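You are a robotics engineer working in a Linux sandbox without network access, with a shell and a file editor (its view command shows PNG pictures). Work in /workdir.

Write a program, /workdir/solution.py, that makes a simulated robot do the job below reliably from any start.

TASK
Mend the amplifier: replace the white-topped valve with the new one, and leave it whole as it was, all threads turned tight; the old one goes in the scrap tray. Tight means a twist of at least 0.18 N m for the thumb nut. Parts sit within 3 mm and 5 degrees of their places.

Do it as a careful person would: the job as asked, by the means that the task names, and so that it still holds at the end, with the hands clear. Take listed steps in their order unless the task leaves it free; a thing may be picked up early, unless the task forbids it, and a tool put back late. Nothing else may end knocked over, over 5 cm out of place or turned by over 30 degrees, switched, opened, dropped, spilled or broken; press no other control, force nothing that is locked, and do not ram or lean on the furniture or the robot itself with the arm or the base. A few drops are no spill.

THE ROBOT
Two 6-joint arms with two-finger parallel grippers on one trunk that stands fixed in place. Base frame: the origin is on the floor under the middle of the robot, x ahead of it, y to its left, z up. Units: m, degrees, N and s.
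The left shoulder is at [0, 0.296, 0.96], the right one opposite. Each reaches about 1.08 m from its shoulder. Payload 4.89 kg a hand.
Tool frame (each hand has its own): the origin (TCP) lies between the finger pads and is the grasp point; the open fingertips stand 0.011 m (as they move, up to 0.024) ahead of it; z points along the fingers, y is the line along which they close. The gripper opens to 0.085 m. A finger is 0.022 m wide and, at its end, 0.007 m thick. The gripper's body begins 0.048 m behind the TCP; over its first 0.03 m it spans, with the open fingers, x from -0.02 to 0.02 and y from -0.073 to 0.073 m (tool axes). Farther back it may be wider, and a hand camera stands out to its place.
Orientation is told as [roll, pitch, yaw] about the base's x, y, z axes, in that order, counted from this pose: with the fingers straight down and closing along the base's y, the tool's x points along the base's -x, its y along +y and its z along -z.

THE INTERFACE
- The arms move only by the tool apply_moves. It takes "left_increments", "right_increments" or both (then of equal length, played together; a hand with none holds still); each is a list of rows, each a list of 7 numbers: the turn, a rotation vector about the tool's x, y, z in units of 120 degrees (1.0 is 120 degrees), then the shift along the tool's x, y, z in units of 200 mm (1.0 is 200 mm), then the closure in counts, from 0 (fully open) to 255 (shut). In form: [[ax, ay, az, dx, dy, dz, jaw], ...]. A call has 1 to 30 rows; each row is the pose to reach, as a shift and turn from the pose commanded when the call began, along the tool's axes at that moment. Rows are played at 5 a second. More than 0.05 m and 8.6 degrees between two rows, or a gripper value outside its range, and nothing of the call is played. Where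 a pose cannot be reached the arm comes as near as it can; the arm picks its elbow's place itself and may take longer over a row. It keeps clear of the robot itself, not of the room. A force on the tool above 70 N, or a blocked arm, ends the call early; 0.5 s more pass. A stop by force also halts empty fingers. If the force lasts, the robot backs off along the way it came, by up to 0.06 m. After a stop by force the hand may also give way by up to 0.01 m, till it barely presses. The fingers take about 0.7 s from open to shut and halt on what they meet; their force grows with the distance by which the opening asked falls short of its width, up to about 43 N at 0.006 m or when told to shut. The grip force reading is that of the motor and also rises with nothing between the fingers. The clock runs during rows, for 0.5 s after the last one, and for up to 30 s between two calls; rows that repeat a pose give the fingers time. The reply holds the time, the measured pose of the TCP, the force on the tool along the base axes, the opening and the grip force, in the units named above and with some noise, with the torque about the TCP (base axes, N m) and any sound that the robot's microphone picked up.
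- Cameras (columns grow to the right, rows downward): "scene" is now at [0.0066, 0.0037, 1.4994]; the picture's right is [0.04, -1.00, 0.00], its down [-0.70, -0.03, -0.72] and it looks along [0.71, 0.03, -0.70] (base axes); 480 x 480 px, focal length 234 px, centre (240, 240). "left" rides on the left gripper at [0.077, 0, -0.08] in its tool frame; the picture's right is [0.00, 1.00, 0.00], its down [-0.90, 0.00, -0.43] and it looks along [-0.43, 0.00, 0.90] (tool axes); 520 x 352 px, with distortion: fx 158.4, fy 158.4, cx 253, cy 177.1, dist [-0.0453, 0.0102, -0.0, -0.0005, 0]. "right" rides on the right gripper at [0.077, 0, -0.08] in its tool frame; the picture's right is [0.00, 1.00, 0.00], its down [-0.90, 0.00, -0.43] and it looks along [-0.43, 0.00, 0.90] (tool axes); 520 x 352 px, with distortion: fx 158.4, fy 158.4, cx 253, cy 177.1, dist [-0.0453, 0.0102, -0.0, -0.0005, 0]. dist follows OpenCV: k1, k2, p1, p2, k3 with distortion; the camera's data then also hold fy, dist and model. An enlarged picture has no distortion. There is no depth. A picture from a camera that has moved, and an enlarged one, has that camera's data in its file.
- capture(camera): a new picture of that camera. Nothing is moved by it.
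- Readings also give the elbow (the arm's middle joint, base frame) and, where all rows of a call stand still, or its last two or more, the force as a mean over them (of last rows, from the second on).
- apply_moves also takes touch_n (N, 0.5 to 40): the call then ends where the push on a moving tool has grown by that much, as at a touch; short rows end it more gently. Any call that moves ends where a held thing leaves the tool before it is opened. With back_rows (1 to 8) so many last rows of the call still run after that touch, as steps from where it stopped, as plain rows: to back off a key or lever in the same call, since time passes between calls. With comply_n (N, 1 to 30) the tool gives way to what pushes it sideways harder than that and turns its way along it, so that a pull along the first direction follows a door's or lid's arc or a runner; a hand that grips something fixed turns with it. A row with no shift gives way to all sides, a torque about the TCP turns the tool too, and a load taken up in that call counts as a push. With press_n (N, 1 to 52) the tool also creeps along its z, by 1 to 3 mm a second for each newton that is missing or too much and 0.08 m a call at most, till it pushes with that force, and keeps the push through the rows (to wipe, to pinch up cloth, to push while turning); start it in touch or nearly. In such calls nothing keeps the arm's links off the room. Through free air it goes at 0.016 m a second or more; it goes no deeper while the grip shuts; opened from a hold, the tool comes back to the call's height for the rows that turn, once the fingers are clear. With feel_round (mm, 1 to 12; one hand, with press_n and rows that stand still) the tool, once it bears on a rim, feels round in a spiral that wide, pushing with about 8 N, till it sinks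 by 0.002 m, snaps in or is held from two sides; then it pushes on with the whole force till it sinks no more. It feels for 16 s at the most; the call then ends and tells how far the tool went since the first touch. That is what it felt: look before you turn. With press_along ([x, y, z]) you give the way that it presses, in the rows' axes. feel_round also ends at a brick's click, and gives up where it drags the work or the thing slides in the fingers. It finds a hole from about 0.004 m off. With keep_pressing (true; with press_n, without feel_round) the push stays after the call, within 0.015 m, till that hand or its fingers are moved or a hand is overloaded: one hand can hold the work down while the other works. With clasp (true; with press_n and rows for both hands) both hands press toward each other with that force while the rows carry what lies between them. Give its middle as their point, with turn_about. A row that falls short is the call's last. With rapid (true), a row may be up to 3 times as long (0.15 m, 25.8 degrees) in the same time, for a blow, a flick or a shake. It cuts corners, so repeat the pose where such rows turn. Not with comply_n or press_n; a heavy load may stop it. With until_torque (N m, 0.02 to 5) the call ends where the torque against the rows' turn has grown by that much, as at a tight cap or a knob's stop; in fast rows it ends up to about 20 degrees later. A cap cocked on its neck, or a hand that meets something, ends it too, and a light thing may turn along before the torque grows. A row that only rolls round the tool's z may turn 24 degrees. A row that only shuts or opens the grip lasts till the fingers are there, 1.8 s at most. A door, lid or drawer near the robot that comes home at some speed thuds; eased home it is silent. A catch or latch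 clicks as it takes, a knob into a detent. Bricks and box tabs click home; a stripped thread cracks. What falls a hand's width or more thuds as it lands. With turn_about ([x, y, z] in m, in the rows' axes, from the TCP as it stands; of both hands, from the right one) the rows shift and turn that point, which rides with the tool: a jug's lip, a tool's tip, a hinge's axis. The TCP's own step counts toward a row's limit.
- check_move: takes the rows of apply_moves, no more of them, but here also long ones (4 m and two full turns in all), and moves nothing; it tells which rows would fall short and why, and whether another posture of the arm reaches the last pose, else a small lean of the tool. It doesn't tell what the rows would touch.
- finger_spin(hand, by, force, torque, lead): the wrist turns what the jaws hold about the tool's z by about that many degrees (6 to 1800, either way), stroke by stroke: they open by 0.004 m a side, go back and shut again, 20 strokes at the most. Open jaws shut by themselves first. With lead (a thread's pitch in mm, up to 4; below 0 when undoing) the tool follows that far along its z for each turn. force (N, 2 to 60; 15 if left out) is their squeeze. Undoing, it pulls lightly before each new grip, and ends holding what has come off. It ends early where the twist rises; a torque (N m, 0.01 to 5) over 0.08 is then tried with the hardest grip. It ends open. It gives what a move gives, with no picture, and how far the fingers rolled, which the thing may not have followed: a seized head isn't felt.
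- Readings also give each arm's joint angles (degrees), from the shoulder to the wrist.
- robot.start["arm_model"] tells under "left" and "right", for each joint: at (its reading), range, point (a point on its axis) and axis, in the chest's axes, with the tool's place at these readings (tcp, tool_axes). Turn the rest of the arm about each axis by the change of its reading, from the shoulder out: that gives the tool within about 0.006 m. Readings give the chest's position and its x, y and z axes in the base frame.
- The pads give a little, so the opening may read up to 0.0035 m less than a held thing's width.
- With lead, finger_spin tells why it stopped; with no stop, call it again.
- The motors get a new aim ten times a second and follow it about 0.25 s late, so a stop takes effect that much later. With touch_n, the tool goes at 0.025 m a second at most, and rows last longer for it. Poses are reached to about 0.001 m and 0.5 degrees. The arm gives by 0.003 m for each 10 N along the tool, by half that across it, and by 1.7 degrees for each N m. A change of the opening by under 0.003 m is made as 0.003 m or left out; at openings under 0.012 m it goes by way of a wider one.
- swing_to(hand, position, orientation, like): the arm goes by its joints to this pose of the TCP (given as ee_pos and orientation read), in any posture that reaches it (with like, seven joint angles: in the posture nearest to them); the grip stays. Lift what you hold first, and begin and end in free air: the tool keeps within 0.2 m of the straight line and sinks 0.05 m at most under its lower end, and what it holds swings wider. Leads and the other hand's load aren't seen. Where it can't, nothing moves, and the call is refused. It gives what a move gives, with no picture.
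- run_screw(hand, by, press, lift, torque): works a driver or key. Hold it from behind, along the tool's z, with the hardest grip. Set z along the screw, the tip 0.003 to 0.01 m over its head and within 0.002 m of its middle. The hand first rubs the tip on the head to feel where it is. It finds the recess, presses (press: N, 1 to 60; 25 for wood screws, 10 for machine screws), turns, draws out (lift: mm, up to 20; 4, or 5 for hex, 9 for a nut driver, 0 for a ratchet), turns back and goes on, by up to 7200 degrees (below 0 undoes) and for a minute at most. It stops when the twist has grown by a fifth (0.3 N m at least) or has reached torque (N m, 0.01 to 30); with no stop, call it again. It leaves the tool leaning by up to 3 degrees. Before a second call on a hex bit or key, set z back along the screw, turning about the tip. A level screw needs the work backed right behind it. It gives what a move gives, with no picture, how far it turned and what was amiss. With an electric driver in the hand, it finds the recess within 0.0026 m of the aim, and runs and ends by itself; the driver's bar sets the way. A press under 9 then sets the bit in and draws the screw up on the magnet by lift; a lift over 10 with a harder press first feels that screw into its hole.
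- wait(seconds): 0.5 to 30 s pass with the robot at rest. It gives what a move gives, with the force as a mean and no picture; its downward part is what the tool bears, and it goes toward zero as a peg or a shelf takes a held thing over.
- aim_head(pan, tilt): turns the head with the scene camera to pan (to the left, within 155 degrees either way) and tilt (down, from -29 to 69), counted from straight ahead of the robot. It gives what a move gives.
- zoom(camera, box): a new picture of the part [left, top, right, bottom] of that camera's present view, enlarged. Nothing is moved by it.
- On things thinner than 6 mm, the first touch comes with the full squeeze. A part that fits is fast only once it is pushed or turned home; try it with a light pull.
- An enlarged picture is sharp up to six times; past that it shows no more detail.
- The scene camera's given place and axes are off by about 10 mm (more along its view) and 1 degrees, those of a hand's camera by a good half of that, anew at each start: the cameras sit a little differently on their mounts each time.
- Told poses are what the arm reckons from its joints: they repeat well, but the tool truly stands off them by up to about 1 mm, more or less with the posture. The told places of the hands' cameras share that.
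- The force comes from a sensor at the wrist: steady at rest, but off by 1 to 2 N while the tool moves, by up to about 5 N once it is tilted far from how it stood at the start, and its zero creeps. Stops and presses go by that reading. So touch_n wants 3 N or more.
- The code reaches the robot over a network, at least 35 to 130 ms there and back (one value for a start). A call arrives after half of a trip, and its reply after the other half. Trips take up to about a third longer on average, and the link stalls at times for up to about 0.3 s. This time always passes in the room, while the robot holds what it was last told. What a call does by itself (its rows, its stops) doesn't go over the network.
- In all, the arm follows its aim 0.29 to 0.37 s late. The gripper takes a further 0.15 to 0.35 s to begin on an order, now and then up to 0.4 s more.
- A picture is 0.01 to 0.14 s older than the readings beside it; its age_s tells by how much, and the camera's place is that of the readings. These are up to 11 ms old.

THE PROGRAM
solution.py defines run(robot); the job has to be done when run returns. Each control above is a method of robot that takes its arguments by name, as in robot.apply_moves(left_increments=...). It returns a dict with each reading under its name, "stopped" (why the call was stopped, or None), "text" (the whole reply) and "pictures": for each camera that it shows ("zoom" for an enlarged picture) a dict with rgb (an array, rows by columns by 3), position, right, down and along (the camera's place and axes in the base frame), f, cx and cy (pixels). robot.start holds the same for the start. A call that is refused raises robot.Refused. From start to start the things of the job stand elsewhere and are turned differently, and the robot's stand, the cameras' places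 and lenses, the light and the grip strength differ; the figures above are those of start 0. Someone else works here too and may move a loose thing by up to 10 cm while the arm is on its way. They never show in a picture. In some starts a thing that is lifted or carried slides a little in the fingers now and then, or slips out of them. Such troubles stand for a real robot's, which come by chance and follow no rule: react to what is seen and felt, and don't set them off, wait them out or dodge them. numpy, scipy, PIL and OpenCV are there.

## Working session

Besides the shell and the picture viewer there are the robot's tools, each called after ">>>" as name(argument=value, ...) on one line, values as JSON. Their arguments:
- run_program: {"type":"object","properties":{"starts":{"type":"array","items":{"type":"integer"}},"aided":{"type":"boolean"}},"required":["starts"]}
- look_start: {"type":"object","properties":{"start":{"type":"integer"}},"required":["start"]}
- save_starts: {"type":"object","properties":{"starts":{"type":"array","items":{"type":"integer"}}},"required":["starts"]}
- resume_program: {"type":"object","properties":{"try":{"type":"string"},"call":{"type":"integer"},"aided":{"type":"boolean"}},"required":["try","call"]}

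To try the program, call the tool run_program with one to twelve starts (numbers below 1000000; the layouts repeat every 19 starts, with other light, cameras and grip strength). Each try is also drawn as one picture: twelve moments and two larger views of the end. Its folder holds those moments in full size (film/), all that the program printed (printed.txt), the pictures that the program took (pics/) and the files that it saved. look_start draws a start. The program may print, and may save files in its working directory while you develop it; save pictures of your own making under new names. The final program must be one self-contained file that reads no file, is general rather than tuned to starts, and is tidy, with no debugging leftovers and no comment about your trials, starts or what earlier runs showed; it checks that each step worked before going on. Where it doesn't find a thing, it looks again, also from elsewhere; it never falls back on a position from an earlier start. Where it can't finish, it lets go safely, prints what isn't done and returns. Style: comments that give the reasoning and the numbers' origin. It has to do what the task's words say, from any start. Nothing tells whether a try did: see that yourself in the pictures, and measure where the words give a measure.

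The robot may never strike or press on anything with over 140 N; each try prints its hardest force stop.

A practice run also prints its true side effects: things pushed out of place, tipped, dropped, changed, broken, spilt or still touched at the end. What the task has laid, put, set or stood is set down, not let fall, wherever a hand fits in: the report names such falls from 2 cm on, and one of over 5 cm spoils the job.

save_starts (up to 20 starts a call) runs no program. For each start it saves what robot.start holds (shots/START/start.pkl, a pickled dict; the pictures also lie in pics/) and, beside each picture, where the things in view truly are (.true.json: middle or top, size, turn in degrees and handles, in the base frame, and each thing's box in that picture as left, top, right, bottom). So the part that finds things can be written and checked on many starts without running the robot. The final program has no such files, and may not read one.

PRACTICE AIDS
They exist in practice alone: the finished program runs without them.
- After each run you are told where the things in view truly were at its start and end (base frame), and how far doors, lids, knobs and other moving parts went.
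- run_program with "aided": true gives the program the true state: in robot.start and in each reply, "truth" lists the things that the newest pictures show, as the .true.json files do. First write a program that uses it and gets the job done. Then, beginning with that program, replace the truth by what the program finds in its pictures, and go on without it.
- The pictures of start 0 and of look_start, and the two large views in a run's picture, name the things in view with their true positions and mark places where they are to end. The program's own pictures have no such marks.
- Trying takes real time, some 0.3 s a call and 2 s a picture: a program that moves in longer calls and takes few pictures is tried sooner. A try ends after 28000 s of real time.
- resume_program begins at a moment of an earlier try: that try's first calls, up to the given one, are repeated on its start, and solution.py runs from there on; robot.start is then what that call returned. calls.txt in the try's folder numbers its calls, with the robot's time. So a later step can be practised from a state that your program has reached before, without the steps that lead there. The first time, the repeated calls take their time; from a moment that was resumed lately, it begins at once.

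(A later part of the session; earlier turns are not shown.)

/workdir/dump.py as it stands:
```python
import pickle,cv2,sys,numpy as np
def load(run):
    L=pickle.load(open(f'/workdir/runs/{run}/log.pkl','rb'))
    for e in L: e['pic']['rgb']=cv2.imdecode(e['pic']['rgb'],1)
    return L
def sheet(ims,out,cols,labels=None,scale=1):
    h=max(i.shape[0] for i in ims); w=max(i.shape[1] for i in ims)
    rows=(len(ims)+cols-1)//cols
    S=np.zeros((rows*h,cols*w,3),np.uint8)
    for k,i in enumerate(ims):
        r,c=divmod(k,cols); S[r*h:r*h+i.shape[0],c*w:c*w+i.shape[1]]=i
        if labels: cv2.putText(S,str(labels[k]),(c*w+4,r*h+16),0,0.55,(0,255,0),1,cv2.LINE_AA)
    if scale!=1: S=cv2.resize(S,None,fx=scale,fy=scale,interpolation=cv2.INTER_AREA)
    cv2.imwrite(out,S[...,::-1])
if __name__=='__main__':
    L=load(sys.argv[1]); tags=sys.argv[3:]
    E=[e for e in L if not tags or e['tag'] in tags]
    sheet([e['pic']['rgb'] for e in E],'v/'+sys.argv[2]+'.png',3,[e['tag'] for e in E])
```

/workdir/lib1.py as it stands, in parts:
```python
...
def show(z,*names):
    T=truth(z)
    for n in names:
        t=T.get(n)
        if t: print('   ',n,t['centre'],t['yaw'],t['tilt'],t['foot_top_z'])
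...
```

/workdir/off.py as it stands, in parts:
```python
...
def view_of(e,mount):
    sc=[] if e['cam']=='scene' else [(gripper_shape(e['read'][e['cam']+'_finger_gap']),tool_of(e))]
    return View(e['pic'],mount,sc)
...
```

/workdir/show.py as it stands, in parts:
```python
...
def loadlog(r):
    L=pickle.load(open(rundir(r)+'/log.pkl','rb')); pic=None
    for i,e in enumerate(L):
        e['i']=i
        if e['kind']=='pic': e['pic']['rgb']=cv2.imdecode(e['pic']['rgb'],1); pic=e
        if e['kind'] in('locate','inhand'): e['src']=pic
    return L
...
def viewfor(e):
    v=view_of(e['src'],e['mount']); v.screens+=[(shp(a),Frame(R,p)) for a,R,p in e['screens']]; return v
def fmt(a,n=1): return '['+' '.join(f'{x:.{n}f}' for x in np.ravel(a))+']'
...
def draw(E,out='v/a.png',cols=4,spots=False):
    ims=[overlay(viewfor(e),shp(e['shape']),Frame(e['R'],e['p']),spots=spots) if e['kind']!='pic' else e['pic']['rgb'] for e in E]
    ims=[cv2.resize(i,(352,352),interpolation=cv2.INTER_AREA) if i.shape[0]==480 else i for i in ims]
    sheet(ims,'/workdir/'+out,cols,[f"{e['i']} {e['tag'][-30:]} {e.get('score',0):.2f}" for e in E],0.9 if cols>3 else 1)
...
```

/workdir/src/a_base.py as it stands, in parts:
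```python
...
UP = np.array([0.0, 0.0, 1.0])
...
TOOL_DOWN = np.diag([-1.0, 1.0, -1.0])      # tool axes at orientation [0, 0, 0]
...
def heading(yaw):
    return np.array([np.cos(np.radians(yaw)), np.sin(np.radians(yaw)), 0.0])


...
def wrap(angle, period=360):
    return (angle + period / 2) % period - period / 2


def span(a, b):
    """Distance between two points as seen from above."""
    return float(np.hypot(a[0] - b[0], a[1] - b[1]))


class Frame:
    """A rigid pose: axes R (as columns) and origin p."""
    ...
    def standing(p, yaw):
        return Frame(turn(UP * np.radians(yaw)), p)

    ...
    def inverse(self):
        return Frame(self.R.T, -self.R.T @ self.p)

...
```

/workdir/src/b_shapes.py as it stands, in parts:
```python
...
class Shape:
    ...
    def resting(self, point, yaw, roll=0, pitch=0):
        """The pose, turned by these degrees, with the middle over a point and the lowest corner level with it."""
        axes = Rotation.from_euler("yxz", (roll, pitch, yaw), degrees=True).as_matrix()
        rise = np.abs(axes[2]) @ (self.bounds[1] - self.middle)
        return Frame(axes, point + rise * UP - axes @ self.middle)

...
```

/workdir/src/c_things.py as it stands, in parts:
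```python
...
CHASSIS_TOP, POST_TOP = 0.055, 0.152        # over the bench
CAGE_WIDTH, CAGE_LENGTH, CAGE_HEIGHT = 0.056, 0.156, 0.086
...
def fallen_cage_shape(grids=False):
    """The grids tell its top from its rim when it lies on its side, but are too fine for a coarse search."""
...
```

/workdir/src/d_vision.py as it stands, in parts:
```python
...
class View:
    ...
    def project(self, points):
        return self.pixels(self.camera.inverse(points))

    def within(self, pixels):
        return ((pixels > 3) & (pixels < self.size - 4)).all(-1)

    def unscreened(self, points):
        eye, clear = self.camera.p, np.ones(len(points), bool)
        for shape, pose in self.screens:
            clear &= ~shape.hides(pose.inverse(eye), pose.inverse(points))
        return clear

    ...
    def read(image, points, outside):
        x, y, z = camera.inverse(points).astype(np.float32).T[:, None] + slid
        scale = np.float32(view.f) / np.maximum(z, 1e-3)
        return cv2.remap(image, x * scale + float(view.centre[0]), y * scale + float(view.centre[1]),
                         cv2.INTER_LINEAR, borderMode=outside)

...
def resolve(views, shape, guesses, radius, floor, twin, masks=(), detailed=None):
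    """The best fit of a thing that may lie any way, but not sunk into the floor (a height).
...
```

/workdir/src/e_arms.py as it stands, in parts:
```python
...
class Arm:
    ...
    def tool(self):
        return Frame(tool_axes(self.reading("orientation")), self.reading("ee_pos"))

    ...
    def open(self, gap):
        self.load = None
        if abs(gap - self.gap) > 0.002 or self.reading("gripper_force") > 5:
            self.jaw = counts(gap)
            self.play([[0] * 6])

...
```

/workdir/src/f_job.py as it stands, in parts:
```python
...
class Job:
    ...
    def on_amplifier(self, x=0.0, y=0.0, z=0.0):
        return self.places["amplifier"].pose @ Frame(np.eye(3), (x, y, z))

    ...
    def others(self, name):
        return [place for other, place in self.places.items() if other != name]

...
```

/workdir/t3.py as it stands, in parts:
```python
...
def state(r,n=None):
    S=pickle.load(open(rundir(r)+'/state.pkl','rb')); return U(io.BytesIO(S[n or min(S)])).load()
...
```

```bash
cd /workdir && cat build.py ed.py inj.py dev.py summ.py show.py t3.py t7.py; ls runs | tail -15
```

```text
import sys,glob
def text(parts='abcdefgh'):
    return ''.join(open(f).read() for f in sorted(glob.glob('/workdir/src/[%s]_*.py'%parts)))
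if __name__=='__main__':
    t=text()
    if len(sys.argv)>1:
        for f in sys.argv[1:]: t+='\n\n'+open(f).read()
    open('/workdir/solution.py','w').write(t); compile(t,'solution.py','exec'); print(len(t.split('\n')),'lines')
    import symtable,builtins,re
    top=symtable.symtable(t,'s','exec'); known={s.get_name() for s in top.get_symbols() if s.is_assigned() or s.is_imported() or s.is_namespace()}|set(dir(builtins)); used=set()
    def walk(tb):
        for s in tb.get_symbols():
            if s.is_referenced() and (s.is_global() or tb is top):
                used.add(s.get_name())
                if s.get_name() not in known: print('UNDEFINED',s.get_name(),'in',tb.get_name())
        for c in tb.get_children(): walk(c)
    walk(top)
    base=text(); defs=set(re.findall(r'def (\w+)',base))
    for m in set(re.findall(r'(?:self|arm|view|rig)\.(\w+)\(',base))-defs: print('no method',m)
    if len(sys.argv)==1:
        print('unused',[k for k in known-used-set(dir(builtins)) if k!='run'],[d for d in defs if len(re.findall(r'\b'+d+r'\b',base))<2 and not d.startswith('__') and d!='run'])
import sys,atexit
_F={}; _bad=[]
def _get(f):
    if f not in _F: _F[f]=open('/workdir/src/'+f).read()
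    return _F[f]
def rep(f,a,b,n=1):
    s=_get(f)
    if s.count(a)==0 or (n and s.count(a)!=n): _bad.append(('count',s.count(a),a[:70])); return
    _F[f]=s.replace(a,b)
def between(f,a,b,new):
    s=_get(f)
    if s.count(a)!=1 or (b and b not in s[s.index(a)+1:]): _bad.append(('between',s.count(a),a[:70])); return
    i=s.index(a); j=s.index(b,i+1) if b else len(s); _F[f]=s[:i]+new+s[j:]
def _end():
    import os
    if _bad: print('NOT APPLIED',_bad,flush=True); os._exit(1)
    for f,s in _F.items(): open('/workdir/src/'+f,'w').write(s)
atexit.register(_end)
INJECT=[('put_cage_back carry_cage',.4,.85),('take_off_cage carry_cage',.25,.6)];SEED=3;SHIFT=[('fit_new_valve','new valve')]
# ======== development wrapper
import pickle as _pk, traceback as _tb, time as _time
_LOG=[]; _T={}; _last={}
def _fmt(a,n=1): return '['+' '.join(f'{x:.{n}f}' for x in np.ravel(a))+']'
def _stack(): return '/'.join(f.name for f in _tb.extract_stack()[:-2] if f.name in vars(Job) and f.name not in('steps',))
def _note(*a):
    _LOG.append(dict(kind='note',text=' '.join(map(str,a)),t=_last.get('time_s')))
class _Proxy:
    def __init__(s,robot): s._r=robot; s.start=dict(robot.start); s.Refused=robot.Refused; s._take(robot.start)
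    def _inject(s,k):
        # test aid: open the fingers once on the way, to practise the recoveries
        h='left' if 'left_increments' in k else 'right'; rows=k[h+'_increments']
        if '_plan' not in vars(s):
            rng=np.random.default_rng(int(1e4*abs(sum(s.start['left_ee_pos'])+sum(s.start['right_ee_pos'])))+SEED); s._plan=[[w,rng.uniform(a,b)] for w,a,b in INJECT]
        for p in s._plan:
            if all(w in _stack() for w in p[0].split()) and len(rows)>=8 and _last[h+'_gripper_force']>10 and 'touch_n' not in k and 'press_n' not in k:
                s._plan.remove(p); n=int(p[1]*len(rows)); rows=[list(x) for x in rows[:n+4]]; j=rows[0][6]
                rows+=[list(rows[-1]) for _ in range(n+9-len(rows))]
                for x in rows[n:n+4]: x[6]=max(j-55,0)
                print('INJ',p[0][:8],n,'/',len(k[h+'_increments'])); return dict(k,**{h+'_increments':rows[:30]})
        return k
    def _take(s,r):
        for t in r.get('truth',[]): _T[t['name']]=t
        if 'left_ee_pos' in r: _last.update({k:v for k,v in r.items() if k not in('pictures','truth','text','arm_model')})
    def __getattr__(s,name):
        def f(**k):
            if name=='apply_moves': k=s._inject(k)
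            r=getattr(s._r,name)(**k); s._take(r); _N[0]+=1
            if name in('zoom','capture'):
                pic=dict(list(r['pictures'].values())[0]); pic['rgb']=cv2.imencode('.jpg',pic['rgb'],[cv2.IMWRITE_JPEG_QUALITY,97,cv2.IMWRITE_JPEG_SAMPLING_FACTOR,cv2.IMWRITE_JPEG_SAMPLING_FACTOR_444])[1]
                _LOG.append(dict(kind='pic',tag=_stack(),cam=k['camera'],pic=pic,read=dict(_last),truth={a:b for a,b in _T.items() if isinstance(a,str)},t=_last.get('time_s')))
            else:
                h='left' if ('left_increments' in k or k.get('hand')=='left') else 'right'
                extra=[l[:160] for l in r['text'].split('\n') if not l.startswith(('time_s','left','right','chest','head'))]
                rows=k.get(h+'_increments')
                _LOG.append(dict(kind='move',name=name,tag=_stack(),hand=h,opts={a:b for a,b in k.items() if 'incr' not in a},rows=rows and (len(rows),rows[-1]),read=dict(_last),extra=extra,stopped=r['stopped'],t=_last.get('time_s')))
                if any(('heard' in l and l not in('heard: pop','heard: snap')) or 'left the tool' in l or 'blocked' in l or '70 N' in l for l in extra): print(_last['time_s'],_stack()[-50:],[l[:75] for l in extra])
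            return r
        return f
def _wrapfit():
    global locate, fit, resolve
    _res=resolve
    def res(views,shape,guesses,radius,*a,**k):
        m=_res(views,shape,guesses,radius,*a,**k)
        if views: rec('locate',views[-1],shape,m.pose,m.quality,guess=(guesses[0].R,guesses[0].p),radius='res',swing=0)
        return m
    resolve=res
    _loc,_fit,_inh=locate,fit,Job.in_hand
    def rec(kind,view,shape,pose,score,**k):
        _LOG.append(dict(kind=kind,tag=_stack(),f=view.f,c=view.centre,mount=view.mount.copy(),R=pose.R,p=pose.p,score=score,shape=dict(vars(shape)),screens=[(dict(vars(a)),b.R,b.p) for a,b in view.screens[1:]],t=_last.get('time_s'),**k))
    def loc(view,shape,guess,radius,swing,*a,**k):
        m=_loc(view,shape,guess,radius,swing,*a,**k); rec('locate',view,shape,m.pose,m.score,guess=(guess.R,guess.p),radius=radius,swing=swing); return m
    def inh(self,arm,shape,expected,view,*a,**k):
        r=_inh(self,arm,shape,expected,view,*a,**k); pose=arm.tool@(r or expected)
        rec('inhand',view,shape,pose,judge(view,shape,pose),ok=r is not None,guess=((arm.tool@expected).R,(arm.tool@expected).p)); return r
    locate=loc; Job.in_hand=inh
_N=[0]; _STATES={}; _JOB=[]
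import io as _io
def _save(why):
    class P(_pk.Pickler):
        def persistent_id(s,o):
            if isinstance(o,_Proxy): return 'robot'
            if isinstance(o,type) and globals().get(o.__name__) is o: return o.__name__
    if _JOB:
        b=_io.BytesIO(); job=_JOB[0]; r=job.rig.readings; job.rig.readings={k:v for k,v in r.items() if k!='pictures'}
        P(b).dump(job); job.rig.readings=r; _STATES[_N[0]]=b.getvalue(); _note('STATE',_N[0],why)
def _load(robot,path,n):
    class U(_pk.Unpickler):
        def persistent_load(s,k): return robot if k=='robot' else globals()[k]
    job=U(_io.BytesIO(_pk.load(open(path+'/state.pkl','rb'))[n])).load(); _N[0]=n; _JOB[:]=[job]
    _last.update({k:v for k,v in job.rig.readings.items() if k not in('pictures','truth','text','arm_model')}); return job
def _hook():
    init=Job.__init__
    def new(self,robot): init(self,robot); _JOB[:]=[self]
    Job.__init__=new
    lg=Job.let_go
    def letgo(self,arm):
        import sys
        e=sys.exc_info()[1]
        if arm.side=='left': print('GAVE UP',repr(e),[f'{f.name}:{f.lineno}' for f in _tb.extract_tb(e.__traceback__)][-5:]); _save('giveup')
        return lg(self,arm)
    Job.let_go=letgo
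    def saving(name):
        f=getattr(Job,name)
        def g(self,*a,**k):
            for step,thing in globals().get('SHIFT',[]):
                if step==name and (step,thing) not in _T:
                    _T[step,thing]=dict(); rng=np.random.default_rng(int(1e4*abs(self.on_amplifier().p.sum()))+len(thing)); sh,po=self.places[thing]
                    d=heading(rng.uniform(0,360))*rng.uniform(.05,.09); self.places[thing]=Place(sh,po.moved(d,UP*rng.uniform(-.2,.2))); print('SHIFT',thing,_fmt(d*1000,0)); _T[step,thing]=dict(name='x')
            _save(name); return f(self,*a,**k)
        setattr(Job,name,g)
    for name in('take_off_cage','scrap_old_valve','fit_new_valve','put_cage_back','put_nut_back','find_nut','find_cage','find_valve'):
        if hasattr(Job,name): saving(name)
_run=run
def run(robot):
    _wrapfit(); _hook()
    try: _run(_Proxy(robot))
    except Exception as e: print('CRASH',repr(e),[f'{f.name}:{f.lineno}' for f in _tb.extract_tb(e.__traceback__)][-5:])
    finally: _pk.dump(_LOG,open('log.pkl','wb')); _pk.dump(_STATES,open('state.pkl','wb'))
    print('time',_last.get('time_s'))
exec(open('/workdir/show.py').read().split("if __name__")[0])
for d in sorted(glob.glob(f'/workdir/runs/{sys.argv[1]}*')):
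    try: L=pickle.load(open(d+'/log.pkl','rb'))
    except Exception as e: print(d,'no log'); continue
    sl=[(e['t'],e['tag'].split('/')[0],e['tag'].split('/')[-1]) for e in L if e['kind']=='move' and 'left the tool' in str(e['stopped'])]
    ih=[(e['tag'].split('/')[0][:9],round(1000*np.linalg.norm(e['p']-e['guess'][1]))) for e in L if e['kind']=='inhand' and (not e['ok'] or np.linalg.norm(e['p']-e['guess'][1])>0.004)]
    fd=[e['text'].split()[-1] for e in L if e['kind']=='note' and 'find' in e['text']]
    F=max(np.abs(e['read'][e['hand']+'_ft_force']).max() for e in L if e['kind']=='move')
    print(d.split('/')[-1],L[-1]['t'],'slips',sl,'slid',ih,'finds',fd,'Fmax',F)
exec(open('/workdir/off.py').read())
import glob
def rundir(r):
    return sorted(glob.glob(f'/workdir/runs/*{r}'))[-1] if not r.startswith('/') else r
def loadlog(r):
    L=pickle.load(open(rundir(r)+'/log.pkl','rb')); pic=None
    for i,e in enumerate(L):
        e['i']=i
        if e['kind']=='pic': e['pic']['rgb']=cv2.imdecode(e['pic']['rgb'],1); pic=e
        if e['kind'] in('locate','inhand'): e['src']=pic
    return L
def shp(d):
    s=Shape(1); s.__dict__.update(d); return s
def viewfor(e):
    v=view_of(e['src'],e['mount']); v.screens+=[(shp(a),Frame(R,p)) for a,R,p in e['screens']]; return v
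def fmt(a,n=1): return '['+' '.join(f'{x:.{n}f}' for x in np.ravel(a))+']'
def nearest(e):
    pose=Frame(e['R'],e['p']); best=None
    for n,t in e['src']['truth'].items():
        if not any(w in n for w in('amplifier','valve','nut','scrap')) or n in('valve holder','scrap tray'): continue
        t.setdefault('tilt',0)
        if n=='guitar amplifier': c=np.array(t['centre'])-0.021*heading(t['yaw']+90); c[2]=.85
        elif 'centre' in t: c=np.array(t['centre']); c[2]=t['foot_top_z'][0] if t['tilt']<10 else c[2]
        else: c=np.array([*t['top'][:2],.85])
        d=np.linalg.norm(c-pose.p)
        if best is None or d<best[0]: best=(d,n,(pose.p-c)*1000,wrap(pose.yaw-t['yaw']-90),t.get('tilt'))
    return f'{best[1][:8]} err{fmt(best[2])} {best[3]:.1f} tt{best[4]}' if best else ''
def line(e):
    if e['kind']=='move':
        r=e['read'];h=e['hand']; o={k:v for k,v in e['opts'].items() if k not in('press_along','turn_about')}
        return f"{e['i']} {e['t']} {e['tag'].split('/',1)[-1][-38:]} {h[0]} n{e['rows'][0] if e['rows'] else e['name']} {fmt(np.array(r[h+'_ee_pos'])*1000)} {fmt(r[h+'_orientation'])} F{fmt(r[h+'_ft_force'])} Tz{r[h+'_ft_torque'][2]} g{r[h+'_finger_gap']*1000:.1f}/{r[h+'_gripper_force']:.0f} {o or ''} {'STOP' if e['stopped'] else ''} {[x for x in e['extra'] if 'heard' in x or 'left the' in x] or ''}"
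    if e['kind'] in('locate','inhand'):
        pose=Frame(e['R'],e['p']); g=Frame(*e['guess'])
        return f"{e['i']} {e['t']} {e['tag'][-48:]} {e['kind'][:3].upper()} {e['src']['cam'][0]} r{e.get('radius','')} s={e['score']:.2f} d{fmt((pose.p-g.p)*1000)} {wrap(pose.yaw-g.yaw):.1f} tilt{pose.tilt:.1f} {nearest(e)}"
    if e['kind']=='note': return f"{e['i']} {e['t']} NOTE {e['text']}"
def draw(E,out='v/a.png',cols=4,spots=False):
    ims=[overlay(viewfor(e),shp(e['shape']),Frame(e['R'],e['p']),spots=spots) if e['kind']!='pic' else e['pic']['rgb'] for e in E]
    ims=[cv2.resize(i,(352,352),interpolation=cv2.INTER_AREA) if i.shape[0]==480 else i for i in ims]
    sheet(ims,'/workdir/'+out,cols,[f"{e['i']} {e['tag'][-30:]} {e.get('score',0):.2f}" for e in E],0.9 if cols>3 else 1)
if __name__=='__main__':
    L=loadlog(sys.argv[1]); mode=sys.argv[2]
    if mode=='pics': draw([L[int(i)] for i in sys.argv[3:]],cols=4 if len(sys.argv)>12 else 3)
    else:
        a,b=(int(sys.argv[3]),int(sys.argv[4])) if len(sys.argv)>3 else (0,10**6)
        for e in L[a:b]:
            if e['kind']!='pic' and (mode=='all' or (mode=='see')==(e['kind']!='move')): print(line(e))
exec(open('/workdir/mock.py').read())
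import io
class U(pickle.Unpickler):
    def persistent_load(s,k): return None if k=='robot' else globals()[k]
def state(r,n=None):
    S=pickle.load(open(rundir(r)+'/state.pkl','rb')); return U(io.BytesIO(S[n or min(S)])).load()
def replay(r):
    L=loadlog(r); job=state(r)
    E=[e for e in L if e['kind']=='pic' and 'bare_wood' in e['tag']]
    arm=job.top_hand
    job.places={k:v for k,v in job.places.items() if k in('amplifier','tray','new valve')}
    job.places['amplifier']=Place(amplifier_shape(cage=True,nut=True),job.on_amplifier())
    it=iter(E)
    def look(p,r,screens=()):
        v=view_of(next(it),arm.mount); v.screens+=list(screens); return v
    arm.look=look; arm.open=lambda g:None
    keep={}
    bw=Job.bare_wood
    def b(arm,points): keep['m']=bw(job,arm,points); return keep['m']
    job.bare_wood=b
    try: job.choose_spots(); ok=True
    except Trouble as e: ok=False
    m=cv2.cvtColor(keep['m']*255,cv2.COLOR_GRAY2RGB); A=job.on_amplifier()
    def px(p): q=A.inverse(p); return (int(q[1]/.005+100.5),int(q[0]/.005+100.5))
    if hasattr(job,'cage_spot'): cv2.polylines(m,[np.array([px(job.cage_spot((x*.028,y*.078,0))) for x,y in((1,1),(1,-1),(-1,-1),(-1,1))])],True,(255,0,0))
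    if hasattr(job,'nut_spot'): cv2.circle(m,px(job.nut_spot.p),3,(0,160,0),-1)
    return ok,m[::-1,::-1].copy(),job
if __name__=='__main__':
    R=[d.split('/')[-1] for p in sys.argv[1:] for d in sorted(glob.glob('/workdir/runs/'+p+'*'))]
    out=[replay(r) for r in R]
    for r,(ok,m,job) in zip(R,out):
        A=job.on_amplifier().inverse
        print(r,ok,job.top_hand.side,[(fmt(A(getattr(job,n).p)[:2]*1000,0),round(wrap((A@getattr(job,n)).yaw))) for n in('cage_spot','nut_spot') if hasattr(job,n)])
    sheet([cv2.resize(o[1],(402,402),interpolation=cv2.INTER_NEAREST) for o in out],'/workdir/v/a.png',4,R,0.7)
exec(open('/workdir/t3.py').read().split("if __name__")[0])
job=state('045_start52',208); arm=job.rig.right
print(job.room_for(arm.tool,0.038,'nut'))
job=mock(1); job.caged=False; job.valves=[-1]; job.update_amplifier()
for t in job.valve_grip(job.seat()).tools: print(round(1000*job.room_for(t,0.044),1))
045_start51
045_start52
045_start59
045_start60
045_start61
045_start62
045_start64
046_start53
046_start54
046_start69
046_start78
046_start79
046_start80
046_start81
046_start83
```

```bash
cd /workdir && cat off.py mock.py | head -80; cat > t8.py <<'E'
exec(open('/workdir/t3.py').read().split("if __name__")[0])
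for r in ('046_start69','046_start78','046_start81','046_start53'):
    L=loadlog(r); job=state(r,85)
    E=[e for e in L if e['kind']=='pic' and 'look_round' in e['tag'] and 'find_cage' in e['tag']]
    print(r,len(E),job.caged,list(job.places))
    last=job.top_hand.tool@job.cage_held
    under=np.r_[last(fallen_cage_shape().middle)[:2],job.bench+0.1]
    print(fmt(job.on_amplifier().inverse(under)*1000))
    for e in E[:6]:
        v=view_of(e,job.top_hand.mount); v.screens+=job.others('cage')
        print('  ',e['i'],v.within(v.project(under[None])),v.unscreened(under[None]),v.unscreened(under[None]+0.052*UP))
E
python3 t8.py
```

```text
import sys; sys.path.insert(0,'/workdir')
import build, time
from dump import *
exec(compile(build.text(),'sol','exec'))
def tool_of(e):
    h=e['cam']; r=e['read']
    return Frame(Rotation.from_euler('xyz',r[h+'_orientation'],degrees=True).as_matrix()@TOOL_DOWN,r[h+'_ee_pos'])
def view_of(e,mount):
    sc=[] if e['cam']=='scene' else [(gripper_shape(e['read'][e['cam']+'_finger_gap']),tool_of(e))]
    return View(e['pic'],mount,sc)
def overlay(v,shape,pose,im=None,gamma=0.7,spots=False,scale=1):
    if im is None:
        im=(255*(v.rgb/255)**gamma).astype(np.uint8)
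        if scale!=1: im=cv2.resize(im,None,fx=scale,fy=scale,interpolation=cv2.INTER_CUBIC)
    P,n=v.facing_edges(shape,pose); k=v.shows(P); u=(v.project(P)+.5)*scale-.5
    for (x,y),kk,nn in zip(u,k,n):
        if abs(x)<5000 and abs(y)<5000:
            t=np.array([nn[1],-nn[0]])*1.2
            cv2.line(im,(int((x-t[0])*16),int((y-t[1])*16)),(int((x+t[0])*16),int((y+t[1])*16)),(0,255,0) if kk else (255,0,255),1,cv2.LINE_AA,4)
    if spots:
        S=np.reshape(shape.spots,(-1,6)); S=S[~shape.hides(pose.inverse(v.camera.p),S[:,:3])]
        for (x,y),c in zip(v.project(pose(S[:,:3]))*scale,S[:,3:]):
            if abs(x)<5000 and abs(y)<5000:
                cv2.circle(im,(int(x),int(y)),3,(0,255,255),-1); cv2.circle(im,(int(x),int(y)),2,tuple(map(float,c)),-1)
    return im
def orthov(v,pose,ex,ey,o,rx,ry,s=5,grid=10):
    xs=np.arange(rx[0],rx[1],1/s); ys=np.arange(ry[0],ry[1],1/s)
    P=pose((np.array(o)+xs[None,:,None]*np.array(ex)+ys[:,None,None]*np.array(ey))*MM)
    im=cv2.remap(v.rgb,v.project(P).astype(np.float32),None,cv2.INTER_CUBIC)
    im=(255*(np.clip(im,0,255)/255.)**0.6).astype(np.uint8)
    for g in range(-300,300,grid):
        i=int(round((g-rx[0])*s)); j=int(round((g-ry[0])*s))
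        if 0<=i<len(xs): im[::4,i]=(0,255,255); cv2.putText(im,str(g),(i+1,10),0,0.35,(0,255,0))
        if 0<=j<len(ys): im[j,::4]=(0,255,255); cv2.putText(im,str(g),(1,j-1),0,0.35,(0,255,0))
    return im
def tpose(t,foot=None):
    c=t['centre']; return Frame.standing([c[0],c[1],t['foot_top_z'][0] if foot is None else foot],t['yaw']+90)
np.set_printoptions(precision=4,suppress=True,linewidth=160)
exec(open('/workdir/show.py').read().split("if __name__")[0])
import json
class FakeRobot:
    Refused=Exception
    def __init__(s,start): s.start=start
def _go(self,*targets,step=0.04,**o):
    poses=self.plan(targets,0.1,20)
    if poses is None: raise Trouble(f'no reach {np.round(targets[-1].p,2)} {orientation_of(targets[-1]).round()}')
    j=self.joints
    for p in poses: j=self.solve(p,j)
    r=self.rig.readings; a=np.array(r[self.side+'_joint angles'],float); a[self.MOVING]=np.degrees(j)
    r[self.side+'_joint angles']=a; r[self.side+'_ee_pos']=poses[-1].p; r[self.side+'_orientation']=orientation_of(poses[-1]); return False
Arm.go=_go
def mock(k):
    st=pickle.load(open(f'/workdir/shots/{k}/start.pkl','rb')); job=Job(FakeRobot(st)); T={}
    for f in glob.glob(f'/workdir/shots/{k}/**/*.true.json',recursive=True):
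        d=json.load(open(f)); d=d if isinstance(d,list) else d.get('things',d)
        for t in d: T[t['name']]=t
    c=T['valve cage']; job.places['amplifier']=Place(amplifier_shape(cage=True,nut=True),Frame.standing([*c['centre'][:2],.85],c['yaw']+90))
    t=T['scrap']; job.places['tray']=Place(tray_shape(),Frame.standing([*t['top'][:2],.85],t['yaw']+90))
    t=T['new valve']; job.places['new valve']=Place(spare_shape(),Frame.standing([*t['centre'][:2],.85],t['yaw']+90))
    job.side=1; job.T=T
    for a in(job.rig.left,job.rig.right): job.rest(a)
    return job
046_start69 10 False ['amplifier', 'tray', 'new valve', 'nut']
[-0.5 0.0 98.6]
   110 [ True] [False] [False]
   112 [ True] [False] [False]
   114 [ True] [False] [False]
   116 [ True] [False] [False]
   118 [ True] [False] [False]
   120 [ True] [False] [False]
046_start78 7 False ['amplifier', 'tray', 'new valve', 'nut']
[15.3 -96.0 98.0]
   110 [ True] [ True] [ True]
   112 [ True] [ True] [ True]
   115 [ True] [ True] [ True]
   117 [ True] [ True] [ True]
   119 [ True] [ True] [ True]
   121 [ True] [ True] [ True]
046_start81 7 False ['amplifier', 'tray', 'new valve', 'nut']
[16.9 -97.0 98.3]
   110 [ True] [ True] [ True]
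   112 [ True] [ True] [ True]
   115 [ True] [ True] [ True]
   117 [ True] [ True] [ True]
   119 [ True] [ True] [ True]
   121 [ True] [ True] [ True]
046_start53 12 False ['amplifier', 'tray', 'new valve', 'nut']
[38.4 -82.6 98.7]
   110 [ True] [ True] [ True]
   112 [ True] [ True] [ True]
   123 [ True] [ True] [ True]
   125 [ True] [ True] [False]
   127 [ True] [ True] [ True]
   129 [ True] [ True] [ True]
```

```bash
cd /workdir && for r in 046_start78 046_start81 046_start53; do python3 show.py $r see 100 200; done; python3 - <<'E'
exec(open('/workdir/show.py').read().split("if __name__")[0])
E=[]
for r in ('046_start78','046_start81','046_start53','046_start69'):
    L=loadlog(r)
    E+=[L[110],L[112]]
draw(E,cols=4)
E
```

```text
101 157.2 take_off_cage/pick_cage/pick/see LOC r r0.008 s=0.78 d[0.0 0.1 0.3] -0.1 tilt0.0 guitar a err[-0.6 0.4 1.2] 0.3 tt0
105 164.3 NOTE STATE 85 find_cage
113 175.1 take_off_cage/find_cage LOC r rres s=0.53 d[-36.1 67.2 138.1] 10.4 tilt172.5 valve ca err[-2.9 -14.4 82.3] -4.6 tt8
124 211.0 NOTE STATE 102 giveup
101 166.7 take_off_cage/pick_cage/pick/see LOC r r0.008 s=0.77 d[0.2 -0.1 0.3] -0.2 tilt0.0 guitar a err[0.1 -0.2 0.8] 0.1 tt0
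105 174.4 NOTE STATE 85 find_cage
113 185.7 take_off_cage/find_cage LOC r rres s=0.46 d[-50.3 74.0 134.9] -166.6 tilt165.9 valve ca err[-4.2 -33.6 25.9] -172.6 tt14
124 223.3 NOTE STATE 102 giveup
101 162.3 take_off_cage/pick_cage/pick/see LOC r r0.008 s=0.50 d[0.5 0.3 0.3] -0.2 tilt0.0 guitar a err[1.1 -1.1 0.3] 0.1 tt0
105 169.5 NOTE STATE 85 find_cage
113 179.9 take_off_cage/find_cage LOC r rres s=0.62 d[-22.2 63.4 152.9] -12.1 tilt171.2 valve ca err[-2.6 -24.0 91.9] -1.1 tt6
117 207.0 take_off_cage/pick_cage/pick/watch/see LOC r r0.015 s=0.19 d[3.3 9.7 1.2] 3.3 tilt171.2 valve ca err[0.7 -14.3 93.1] 2.2 tt6
118 207.0 NOTE STATE 95 find_cage
142 246.4 NOTE STATE 118 giveup
```

View /workdir/v/a.png

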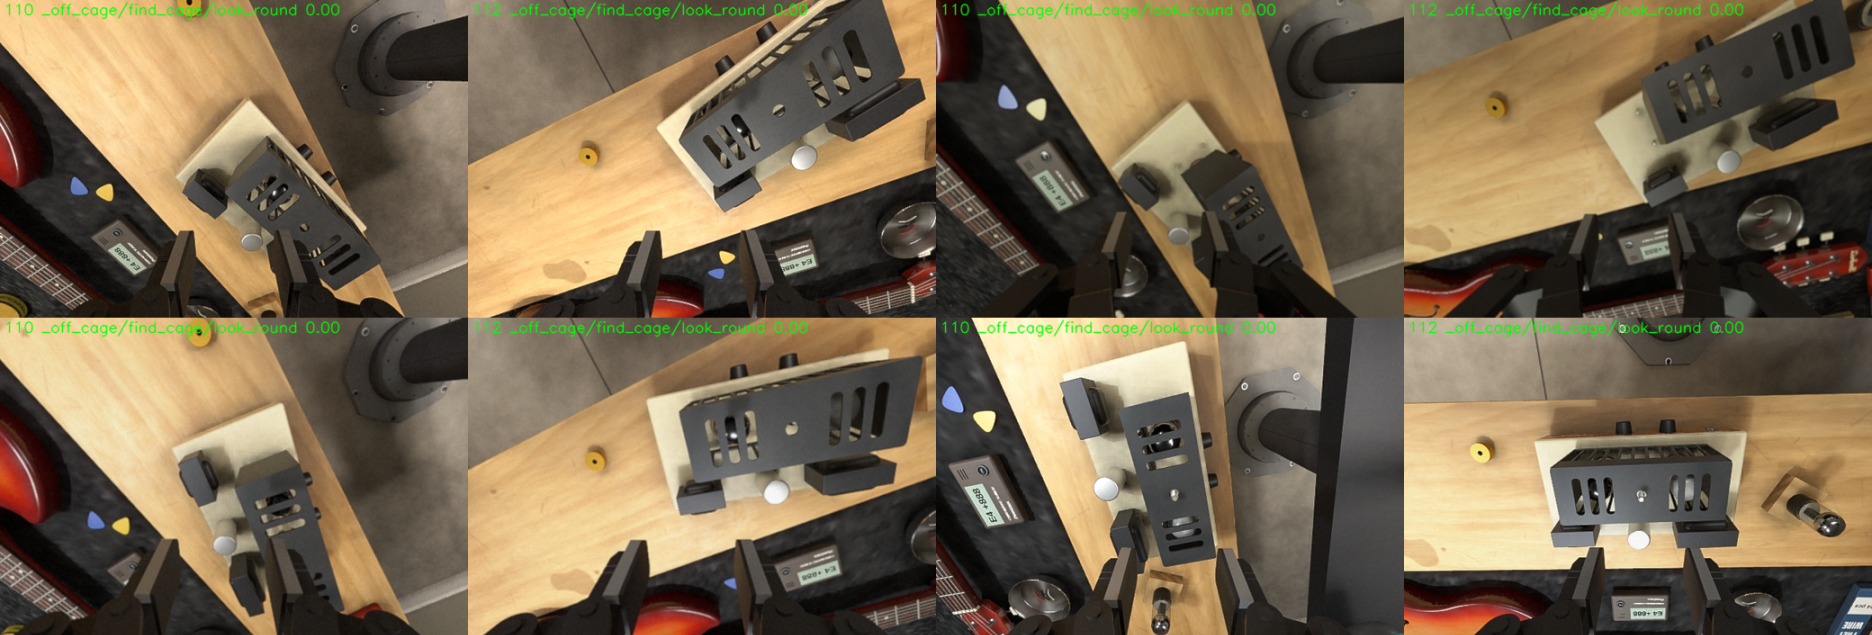

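```bash
cd /workdir && cat t6.py | head -30; cat > t9.py <<'E'
exec(open('/workdir/t3.py').read().split("if __name__")[0])
cases=[]
for d in sorted(glob.glob('/workdir/runs/0[34]*')):
    try: L=loadlog(d)
    except Exception as e: continue
    for k,e in enumerate(L):
        if e['kind']=='locate' and e.get('radius')=='res' and 'find_cage' in e['tag']:
            P=[]; j=k-1
            while j>0 and not(L[j]['kind']=='locate' or L[j]['kind']=='note') :
                if L[j]['kind']=='pic' and 'look_round' in L[j]['tag']: P.append(L[j])
                j-=1
            t=e['src']['truth'].get('valve cage'); a=e['src']['truth'].get('guitar amplifier')
            if not t or not a: continue
            c=np.array(a['centre'])-0.021*heading(a['yaw']+90); c[2]=.85
            A=Frame.standing(c,a['yaw']+90)
            pose=Frame(e['R'],e['p'])
            print(d.split('/')[-1],k,len(P),'true',fmt(A.inverse(t['centre'])*1000,0),'yaw',round(wrap(t['yaw']-a['yaw'])),'tilt',t.get('tilt'),'| q',round(e['score'],2),'err',round(1000*np.linalg.norm(pose((0,0,.043))-t['centre'])),'tilt',round(pose.tilt))
E
python3 t9.py
```

```text
exec(open('/workdir/show.py').read().split("if __name__")[0])
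for d in sorted(glob.glob('/workdir/runs/04*'))+sorted(glob.glob('/workdir/runs/03[5-9]*')):
    try: L=loadlog(d)
    except Exception as e: continue
    for e in [e for e in L if e['kind']=='locate' and e.get('radius')=='res' and 'find_cage' in e['tag']][:3]:
        v=viewfor(e); s=shp(e['shape']); pose=Frame(e['R'],e['p'])
        P=pose(np.mgrid[-24:25:12,-72:73:12,7:80:18].reshape(3,-1).T*MM); k=v.shows(P)
        c=v.colours(P)[k][:,0]; ref=np.percentile(v.smooth[...,0],95)
        print(d[-11:],e['i'],'q',round(e['score'],2),'tilt',round(pose.tilt),'judge',round(judge(v,s,pose),2),'shown',k.mean().round(2),(np.percentile(c,[30,50])/ref).round(2) if k.any() else '',nearest(e)[:45])
036_start28 116 2 true [-176 -216 43] yaw 44 tilt 180 | q 0.79 err 5 tilt 178
038_start28 10 2 true [-176 -216 43] yaw 44 tilt 180 | q 0.79 err 5 tilt 178
039_start28 10 2 true [-176 -216 43] yaw 44 tilt 180 | q 0.79 err 5 tilt 178
039_start28 35 2 true [-57 -301 78] yaw 30 tilt 90 | q 0.61 err 166 tilt 97
039_start28 40 2 true [-57 -301 78] yaw 30 tilt 90 | q 0.48 err 18 tilt 88
039_start28 45 2 true [-57 -301 78] yaw 30 tilt 90 | q 0.39 err 46 tilt 177
039_start28 50 2 true [-57 -301 78] yaw 30 tilt 90 | q 0.41 err 153 tilt 104
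040_start28 10 2 true [31 -163 -822] yaw 50 tilt 90 | q 0.6 err 952 tilt 96
041_start25 115 2 true [-80 -219 28] yaw -4 tilt 90 | q 0.8 err 1 tilt 90
041_start26 115 2 true [0 -0 98] yaw 0 tilt 0 | q 0.83 err 1 tilt 1
041_start26 229 2 true [189 -186 43] yaw 42 tilt 0 | q 0.84 err 1 tilt 0
041_start26 250 2 true [209 -174 43] yaw 41 tilt 0 | q 0.83 err 2 tilt 0
041_start28 116 2 true [-58 -292 28] yaw 173 tilt 90 | q 0.74 err 20 tilt 2
041_start28 220 2 true [-58 -292 28] yaw 173 tilt 90 | q 0.86 err 2 tilt 90
042_start29 116 2 true [-0 -0 98] yaw -1 tilt 0 | q 0.82 err 10 tilt 14
042_start29 131 2 true [-0 -0 98] yaw -1 tilt 0 | q 0.8 err 1 tilt 1
043_start31 209 2 true [55 -283 43] yaw -6 tilt 0 | q 0.83 err 1 tilt 0
043_start34 209 2 true [70 -259 38] yaw 2 tilt 90 | q 0.79 err 1 tilt 90
043_start34 234 2 true [73 -263 38] yaw 4 tilt 90 | q 0.79 err 1 tilt 90
044_start40 217 2 true [-399 -60 -822] yaw -11 tilt 90 | q 0.71 err 991 tilt 168
044_start40 235 2 true [-399 -60 -822] yaw -11 tilt 90 | q 0.67 err 991 tilt 167
044_start40 250 2 true [-399 -60 -822] yaw -11 tilt 90 | q 0.69 err 991 tilt 167
044_start40 265 2 true [-399 -60 -822] yaw -11 tilt 90 | q 0.66 err 991 tilt 167
044_start40 280 2 true [-399 -60 -822] yaw -11 tilt 90 | q 0.7 err 992 tilt 167
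044_start40 295 2 true [-399 -60 -822] yaw -11 tilt 90 | q 0.7 err 992 tilt 167
044_start40 310 2 true [-399 -60 -822] yaw -11 tilt 90 | q 0.68 err 991 tilt 167
044_start40 325 2 true [-399 -60 -822] yaw -11 tilt 90 | q 0.7 err 992 tilt 167
044_start48 210 2 true [147 -233 43] yaw 0 tilt 0 | q 0.79 err 1 tilt 0
044_start49 204 2 true [89 -295 43] yaw 1 tilt 0 | q 0.82 err 1 tilt 0
045_start59 116 2 true [0 -1 98] yaw 1 tilt 0 | q 0.77 err 3 tilt 0
045_start60 227 2 true [82 -106 93] yaw 0 tilt 17 | q 0.45 err 70 tilt 176
045_start60 232 2 true [82 -106 93] yaw 0 tilt 17 | q 0.49 err 135 tilt 178
045_start60 237 2 true [82 -106 93] yaw 0 tilt 17 | q 0.54 err 136 tilt 153
045_start62 226 2 true [-95 -287 37] yaw -2 tilt 90 | q 0.81 err 2 tilt 89
045_start64 226 2 true [82 -57 96] yaw 0 tilt 15 | q 0.55 err 125 tilt 168
046_start53 113 2 true [1 -3 111] yaw 2 tilt 6 | q 0.62 err 31 tilt 171
046_start54 113 2 true [-80 -184 35] yaw 32 tilt 79 | q 0.82 err 1 tilt 79
046_start54 240 2 true [3 -243 43] yaw -51 tilt 0 | q 0.8 err 1 tilt 0
046_start78 113 2 true [-0 -9 110] yaw 3 tilt 8 | q 0.53 err 25 tilt 172
046_start79 113 2 true [237 -155 33] yaw -24 tilt 88 | q 0.81 err 6 tilt 78
046_start79 126 2 true [237 -155 33] yaw -24 tilt 88 | q 0.81 err 6 tilt 78
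046_start79 139 2 true [237 -155 33] yaw -24 tilt 88 | q 0.81 err 6 tilt 78
046_start79 152 2 true [237 -155 33] yaw -24 tilt 88 | q 0.81 err 7 tilt 77
046_start79 165 2 true [237 -155 33] yaw -24 tilt 88 | q 0.83 err 1 tilt 88
046_start80 113 2 true [15 -194 72] yaw -8 tilt 25 | q 0.84 err 1 tilt 25
046_start81 113 2 true [-4 18 108] yaw -7 tilt 14 | q 0.46 err 29 tilt 166
046_start83 113 2 true [247 -201 43] yaw 33 tilt 180 | q 0.82 err 1 tilt 179
046_start83 253 2 true [220 -152 32] yaw 57 tilt 87 | q 0.85 err 1 tilt 88
```

```bash
cd /workdir && nproc && cat > t10.py <<'E'
exec(open('/workdir/t3.py').read().split("if __name__")[0])
import multiprocessing as mp
cv2.setNumThreads(1)
CASES=[('036_start28',116),('039_start28',35),('041_start25',115),('041_start26',115),('041_start26',229),('041_start28',116),('041_start28',220),('042_start29',116),('042_start29',131),('043_start31',209),('043_start34',209),('045_start59',116),('045_start60',227),('045_start60',232),('045_start62',226),('045_start64',226),('046_start53',113),('046_start54',113),('046_start78',113),('046_start79',113),('046_start79',165),('046_start80',113),('046_start81',113),('046_start83',113),('046_start83',253)]
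def case(r,k):
    L=loadlog(r); e=L[k]; P=[]; j=k-1
    while j>0 and not(L[j]['kind']=='locate' or L[j]['kind']=='note'):
        if L[j]['kind']=='pic' and 'look_round' in L[j]['tag']: P.append(L[j])
        j-=1
    views=[viewfor(dict(e,src=p)) for p in P[::-1]]
    t=e['src']['truth'].get('valve cage'); a=e['src']['truth'].get('guitar amplifier')
    c=np.array(a['centre'])-0.021*heading(a['yaw']+90); c[2]=.85
    return views,np.array(e['guess'][1]),Frame.standing(c,a['yaw']+90),t
def one(c):
    views,point,A,t=case(*c); t0=time.process_time()
    found=attempt(views,point,A)
    return f"{c[0]} {c[1]} true {fmt(A.inverse(t['centre'])*1000,0)} tilt {t.get('tilt')} | q {found.quality:.2f} sup {found.support:.0f} err {1000*np.linalg.norm(found.pose((0,0,.043))-t['centre']):.0f} tilt {found.pose.tilt:.0f}  {time.process_time()-t0:.0f}s"
def main(sel=None):
    with mp.Pool(int(os.environ.get('J',4))) as p:
        for s in p.imap(one,[c for c in CASES if not sel or any(x in c[0] for x in sel)]): print(s,flush=True)
import os
E
cat > t11.py <<'E'
exec(open('/workdir/t10.py').read())
def attempt(views,point,A):
    shape=fallen_cage_shape(); bench=.85
    tilts = [(roll, 0) for roll in (0, 25, 50, 70, 90, 115, 180)] + [(0, 25), (0, 50), (0, 90), (90, 25), (90, -25)]
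    near=span(point,A.p)<0.2
    levels = (0, CHASSIS_TOP, 0.1) if near else (0,)
    guesses = [shape.resting(np.r_[point[:2], bench + level], way, *tilt) for level in levels for way in range(0, 360, 12) for tilt in tilts]
    if near:
        guesses+=[shape.resting(np.r_[point[:2], bench + level], A.yaw+way, roll,pitch) for level in np.arange(0.025,0.14,0.015) for way in range(-24,25,8) for roll in(0,-12,12) for pitch in (0,-12,12)]
    return resolve(views, shape, guesses, 0.11 if near else .07, bench, Frame(TOOL_DOWN, CAGE_HEIGHT * UP), detailed=fallen_cage_shape(True))
main(sys.argv[1:])
E
time python3 t11.py
```

```text
2
036_start28 116 true [-176 -216 43] tilt 180 | q 0.77 sup 211 err 5 tilt 178  10s
039_start28 35 true [-57 -301 78] tilt 90 | q 0.45 sup 1 err 227 tilt 173  11s
041_start25 115 true [-80 -219 28] tilt 90 | q 0.79 sup 444 err 1 tilt 90  11s
041_start26 115 true [0 -0 98] tilt 0 | q 0.73 sup 365 err 6 tilt 8  130s
041_start26 229 true [189 -186 43] tilt 0 | q 0.82 sup 482 err 1 tilt 0  11s
041_start28 116 true [-58 -292 28] tilt 90 | q 0.85 sup 416 err 1 tilt 91  11s
041_start28 220 true [-58 -292 28] tilt 90 | q 0.85 sup 413 err 2 tilt 90  12s
042_start29 116 true [-0 -0 98] tilt 0 | q 0.82 sup 321 err 10 tilt 14  125s
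042_start29 131 true [-0 -0 98] tilt 0 | q 0.80 sup 305 err 1 tilt 1  113s
043_start31 209 true [55 -283 43] tilt 0 | q 0.82 sup 480 err 1 tilt 0  12s
043_start34 209 true [70 -259 38] tilt 90 | q 0.78 sup 432 err 1 tilt 90  10s
045_start59 116 true [0 -1 98] tilt 0 | q 0.77 sup 387 err 3 tilt 0  121s
045_start60 227 true [82 -106 93] tilt 17 | q 0.45 sup -3 err 70 tilt 176  10s
045_start60 232 true [82 -106 93] tilt 17 | q 0.82 sup 326 err 0 tilt 17  141s
045_start62 226 true [-95 -287 37] tilt 90 | q 0.81 sup 473 err 2 tilt 89  10s
045_start64 226 true [82 -57 96] tilt 15 | q 0.80 sup 425 err 3 tilt 15  131s
046_start53 113 true [1 -3 111] tilt 6 | q 0.79 sup 275 err 2 tilt 5  124s
046_start54 113 true [-80 -184 35] tilt 79 | q 0.82 sup 467 err 1 tilt 79  11s
Still running in the background as job /tmp/bash_jobs.1000/c9d63489a226 (pid 7710).
```

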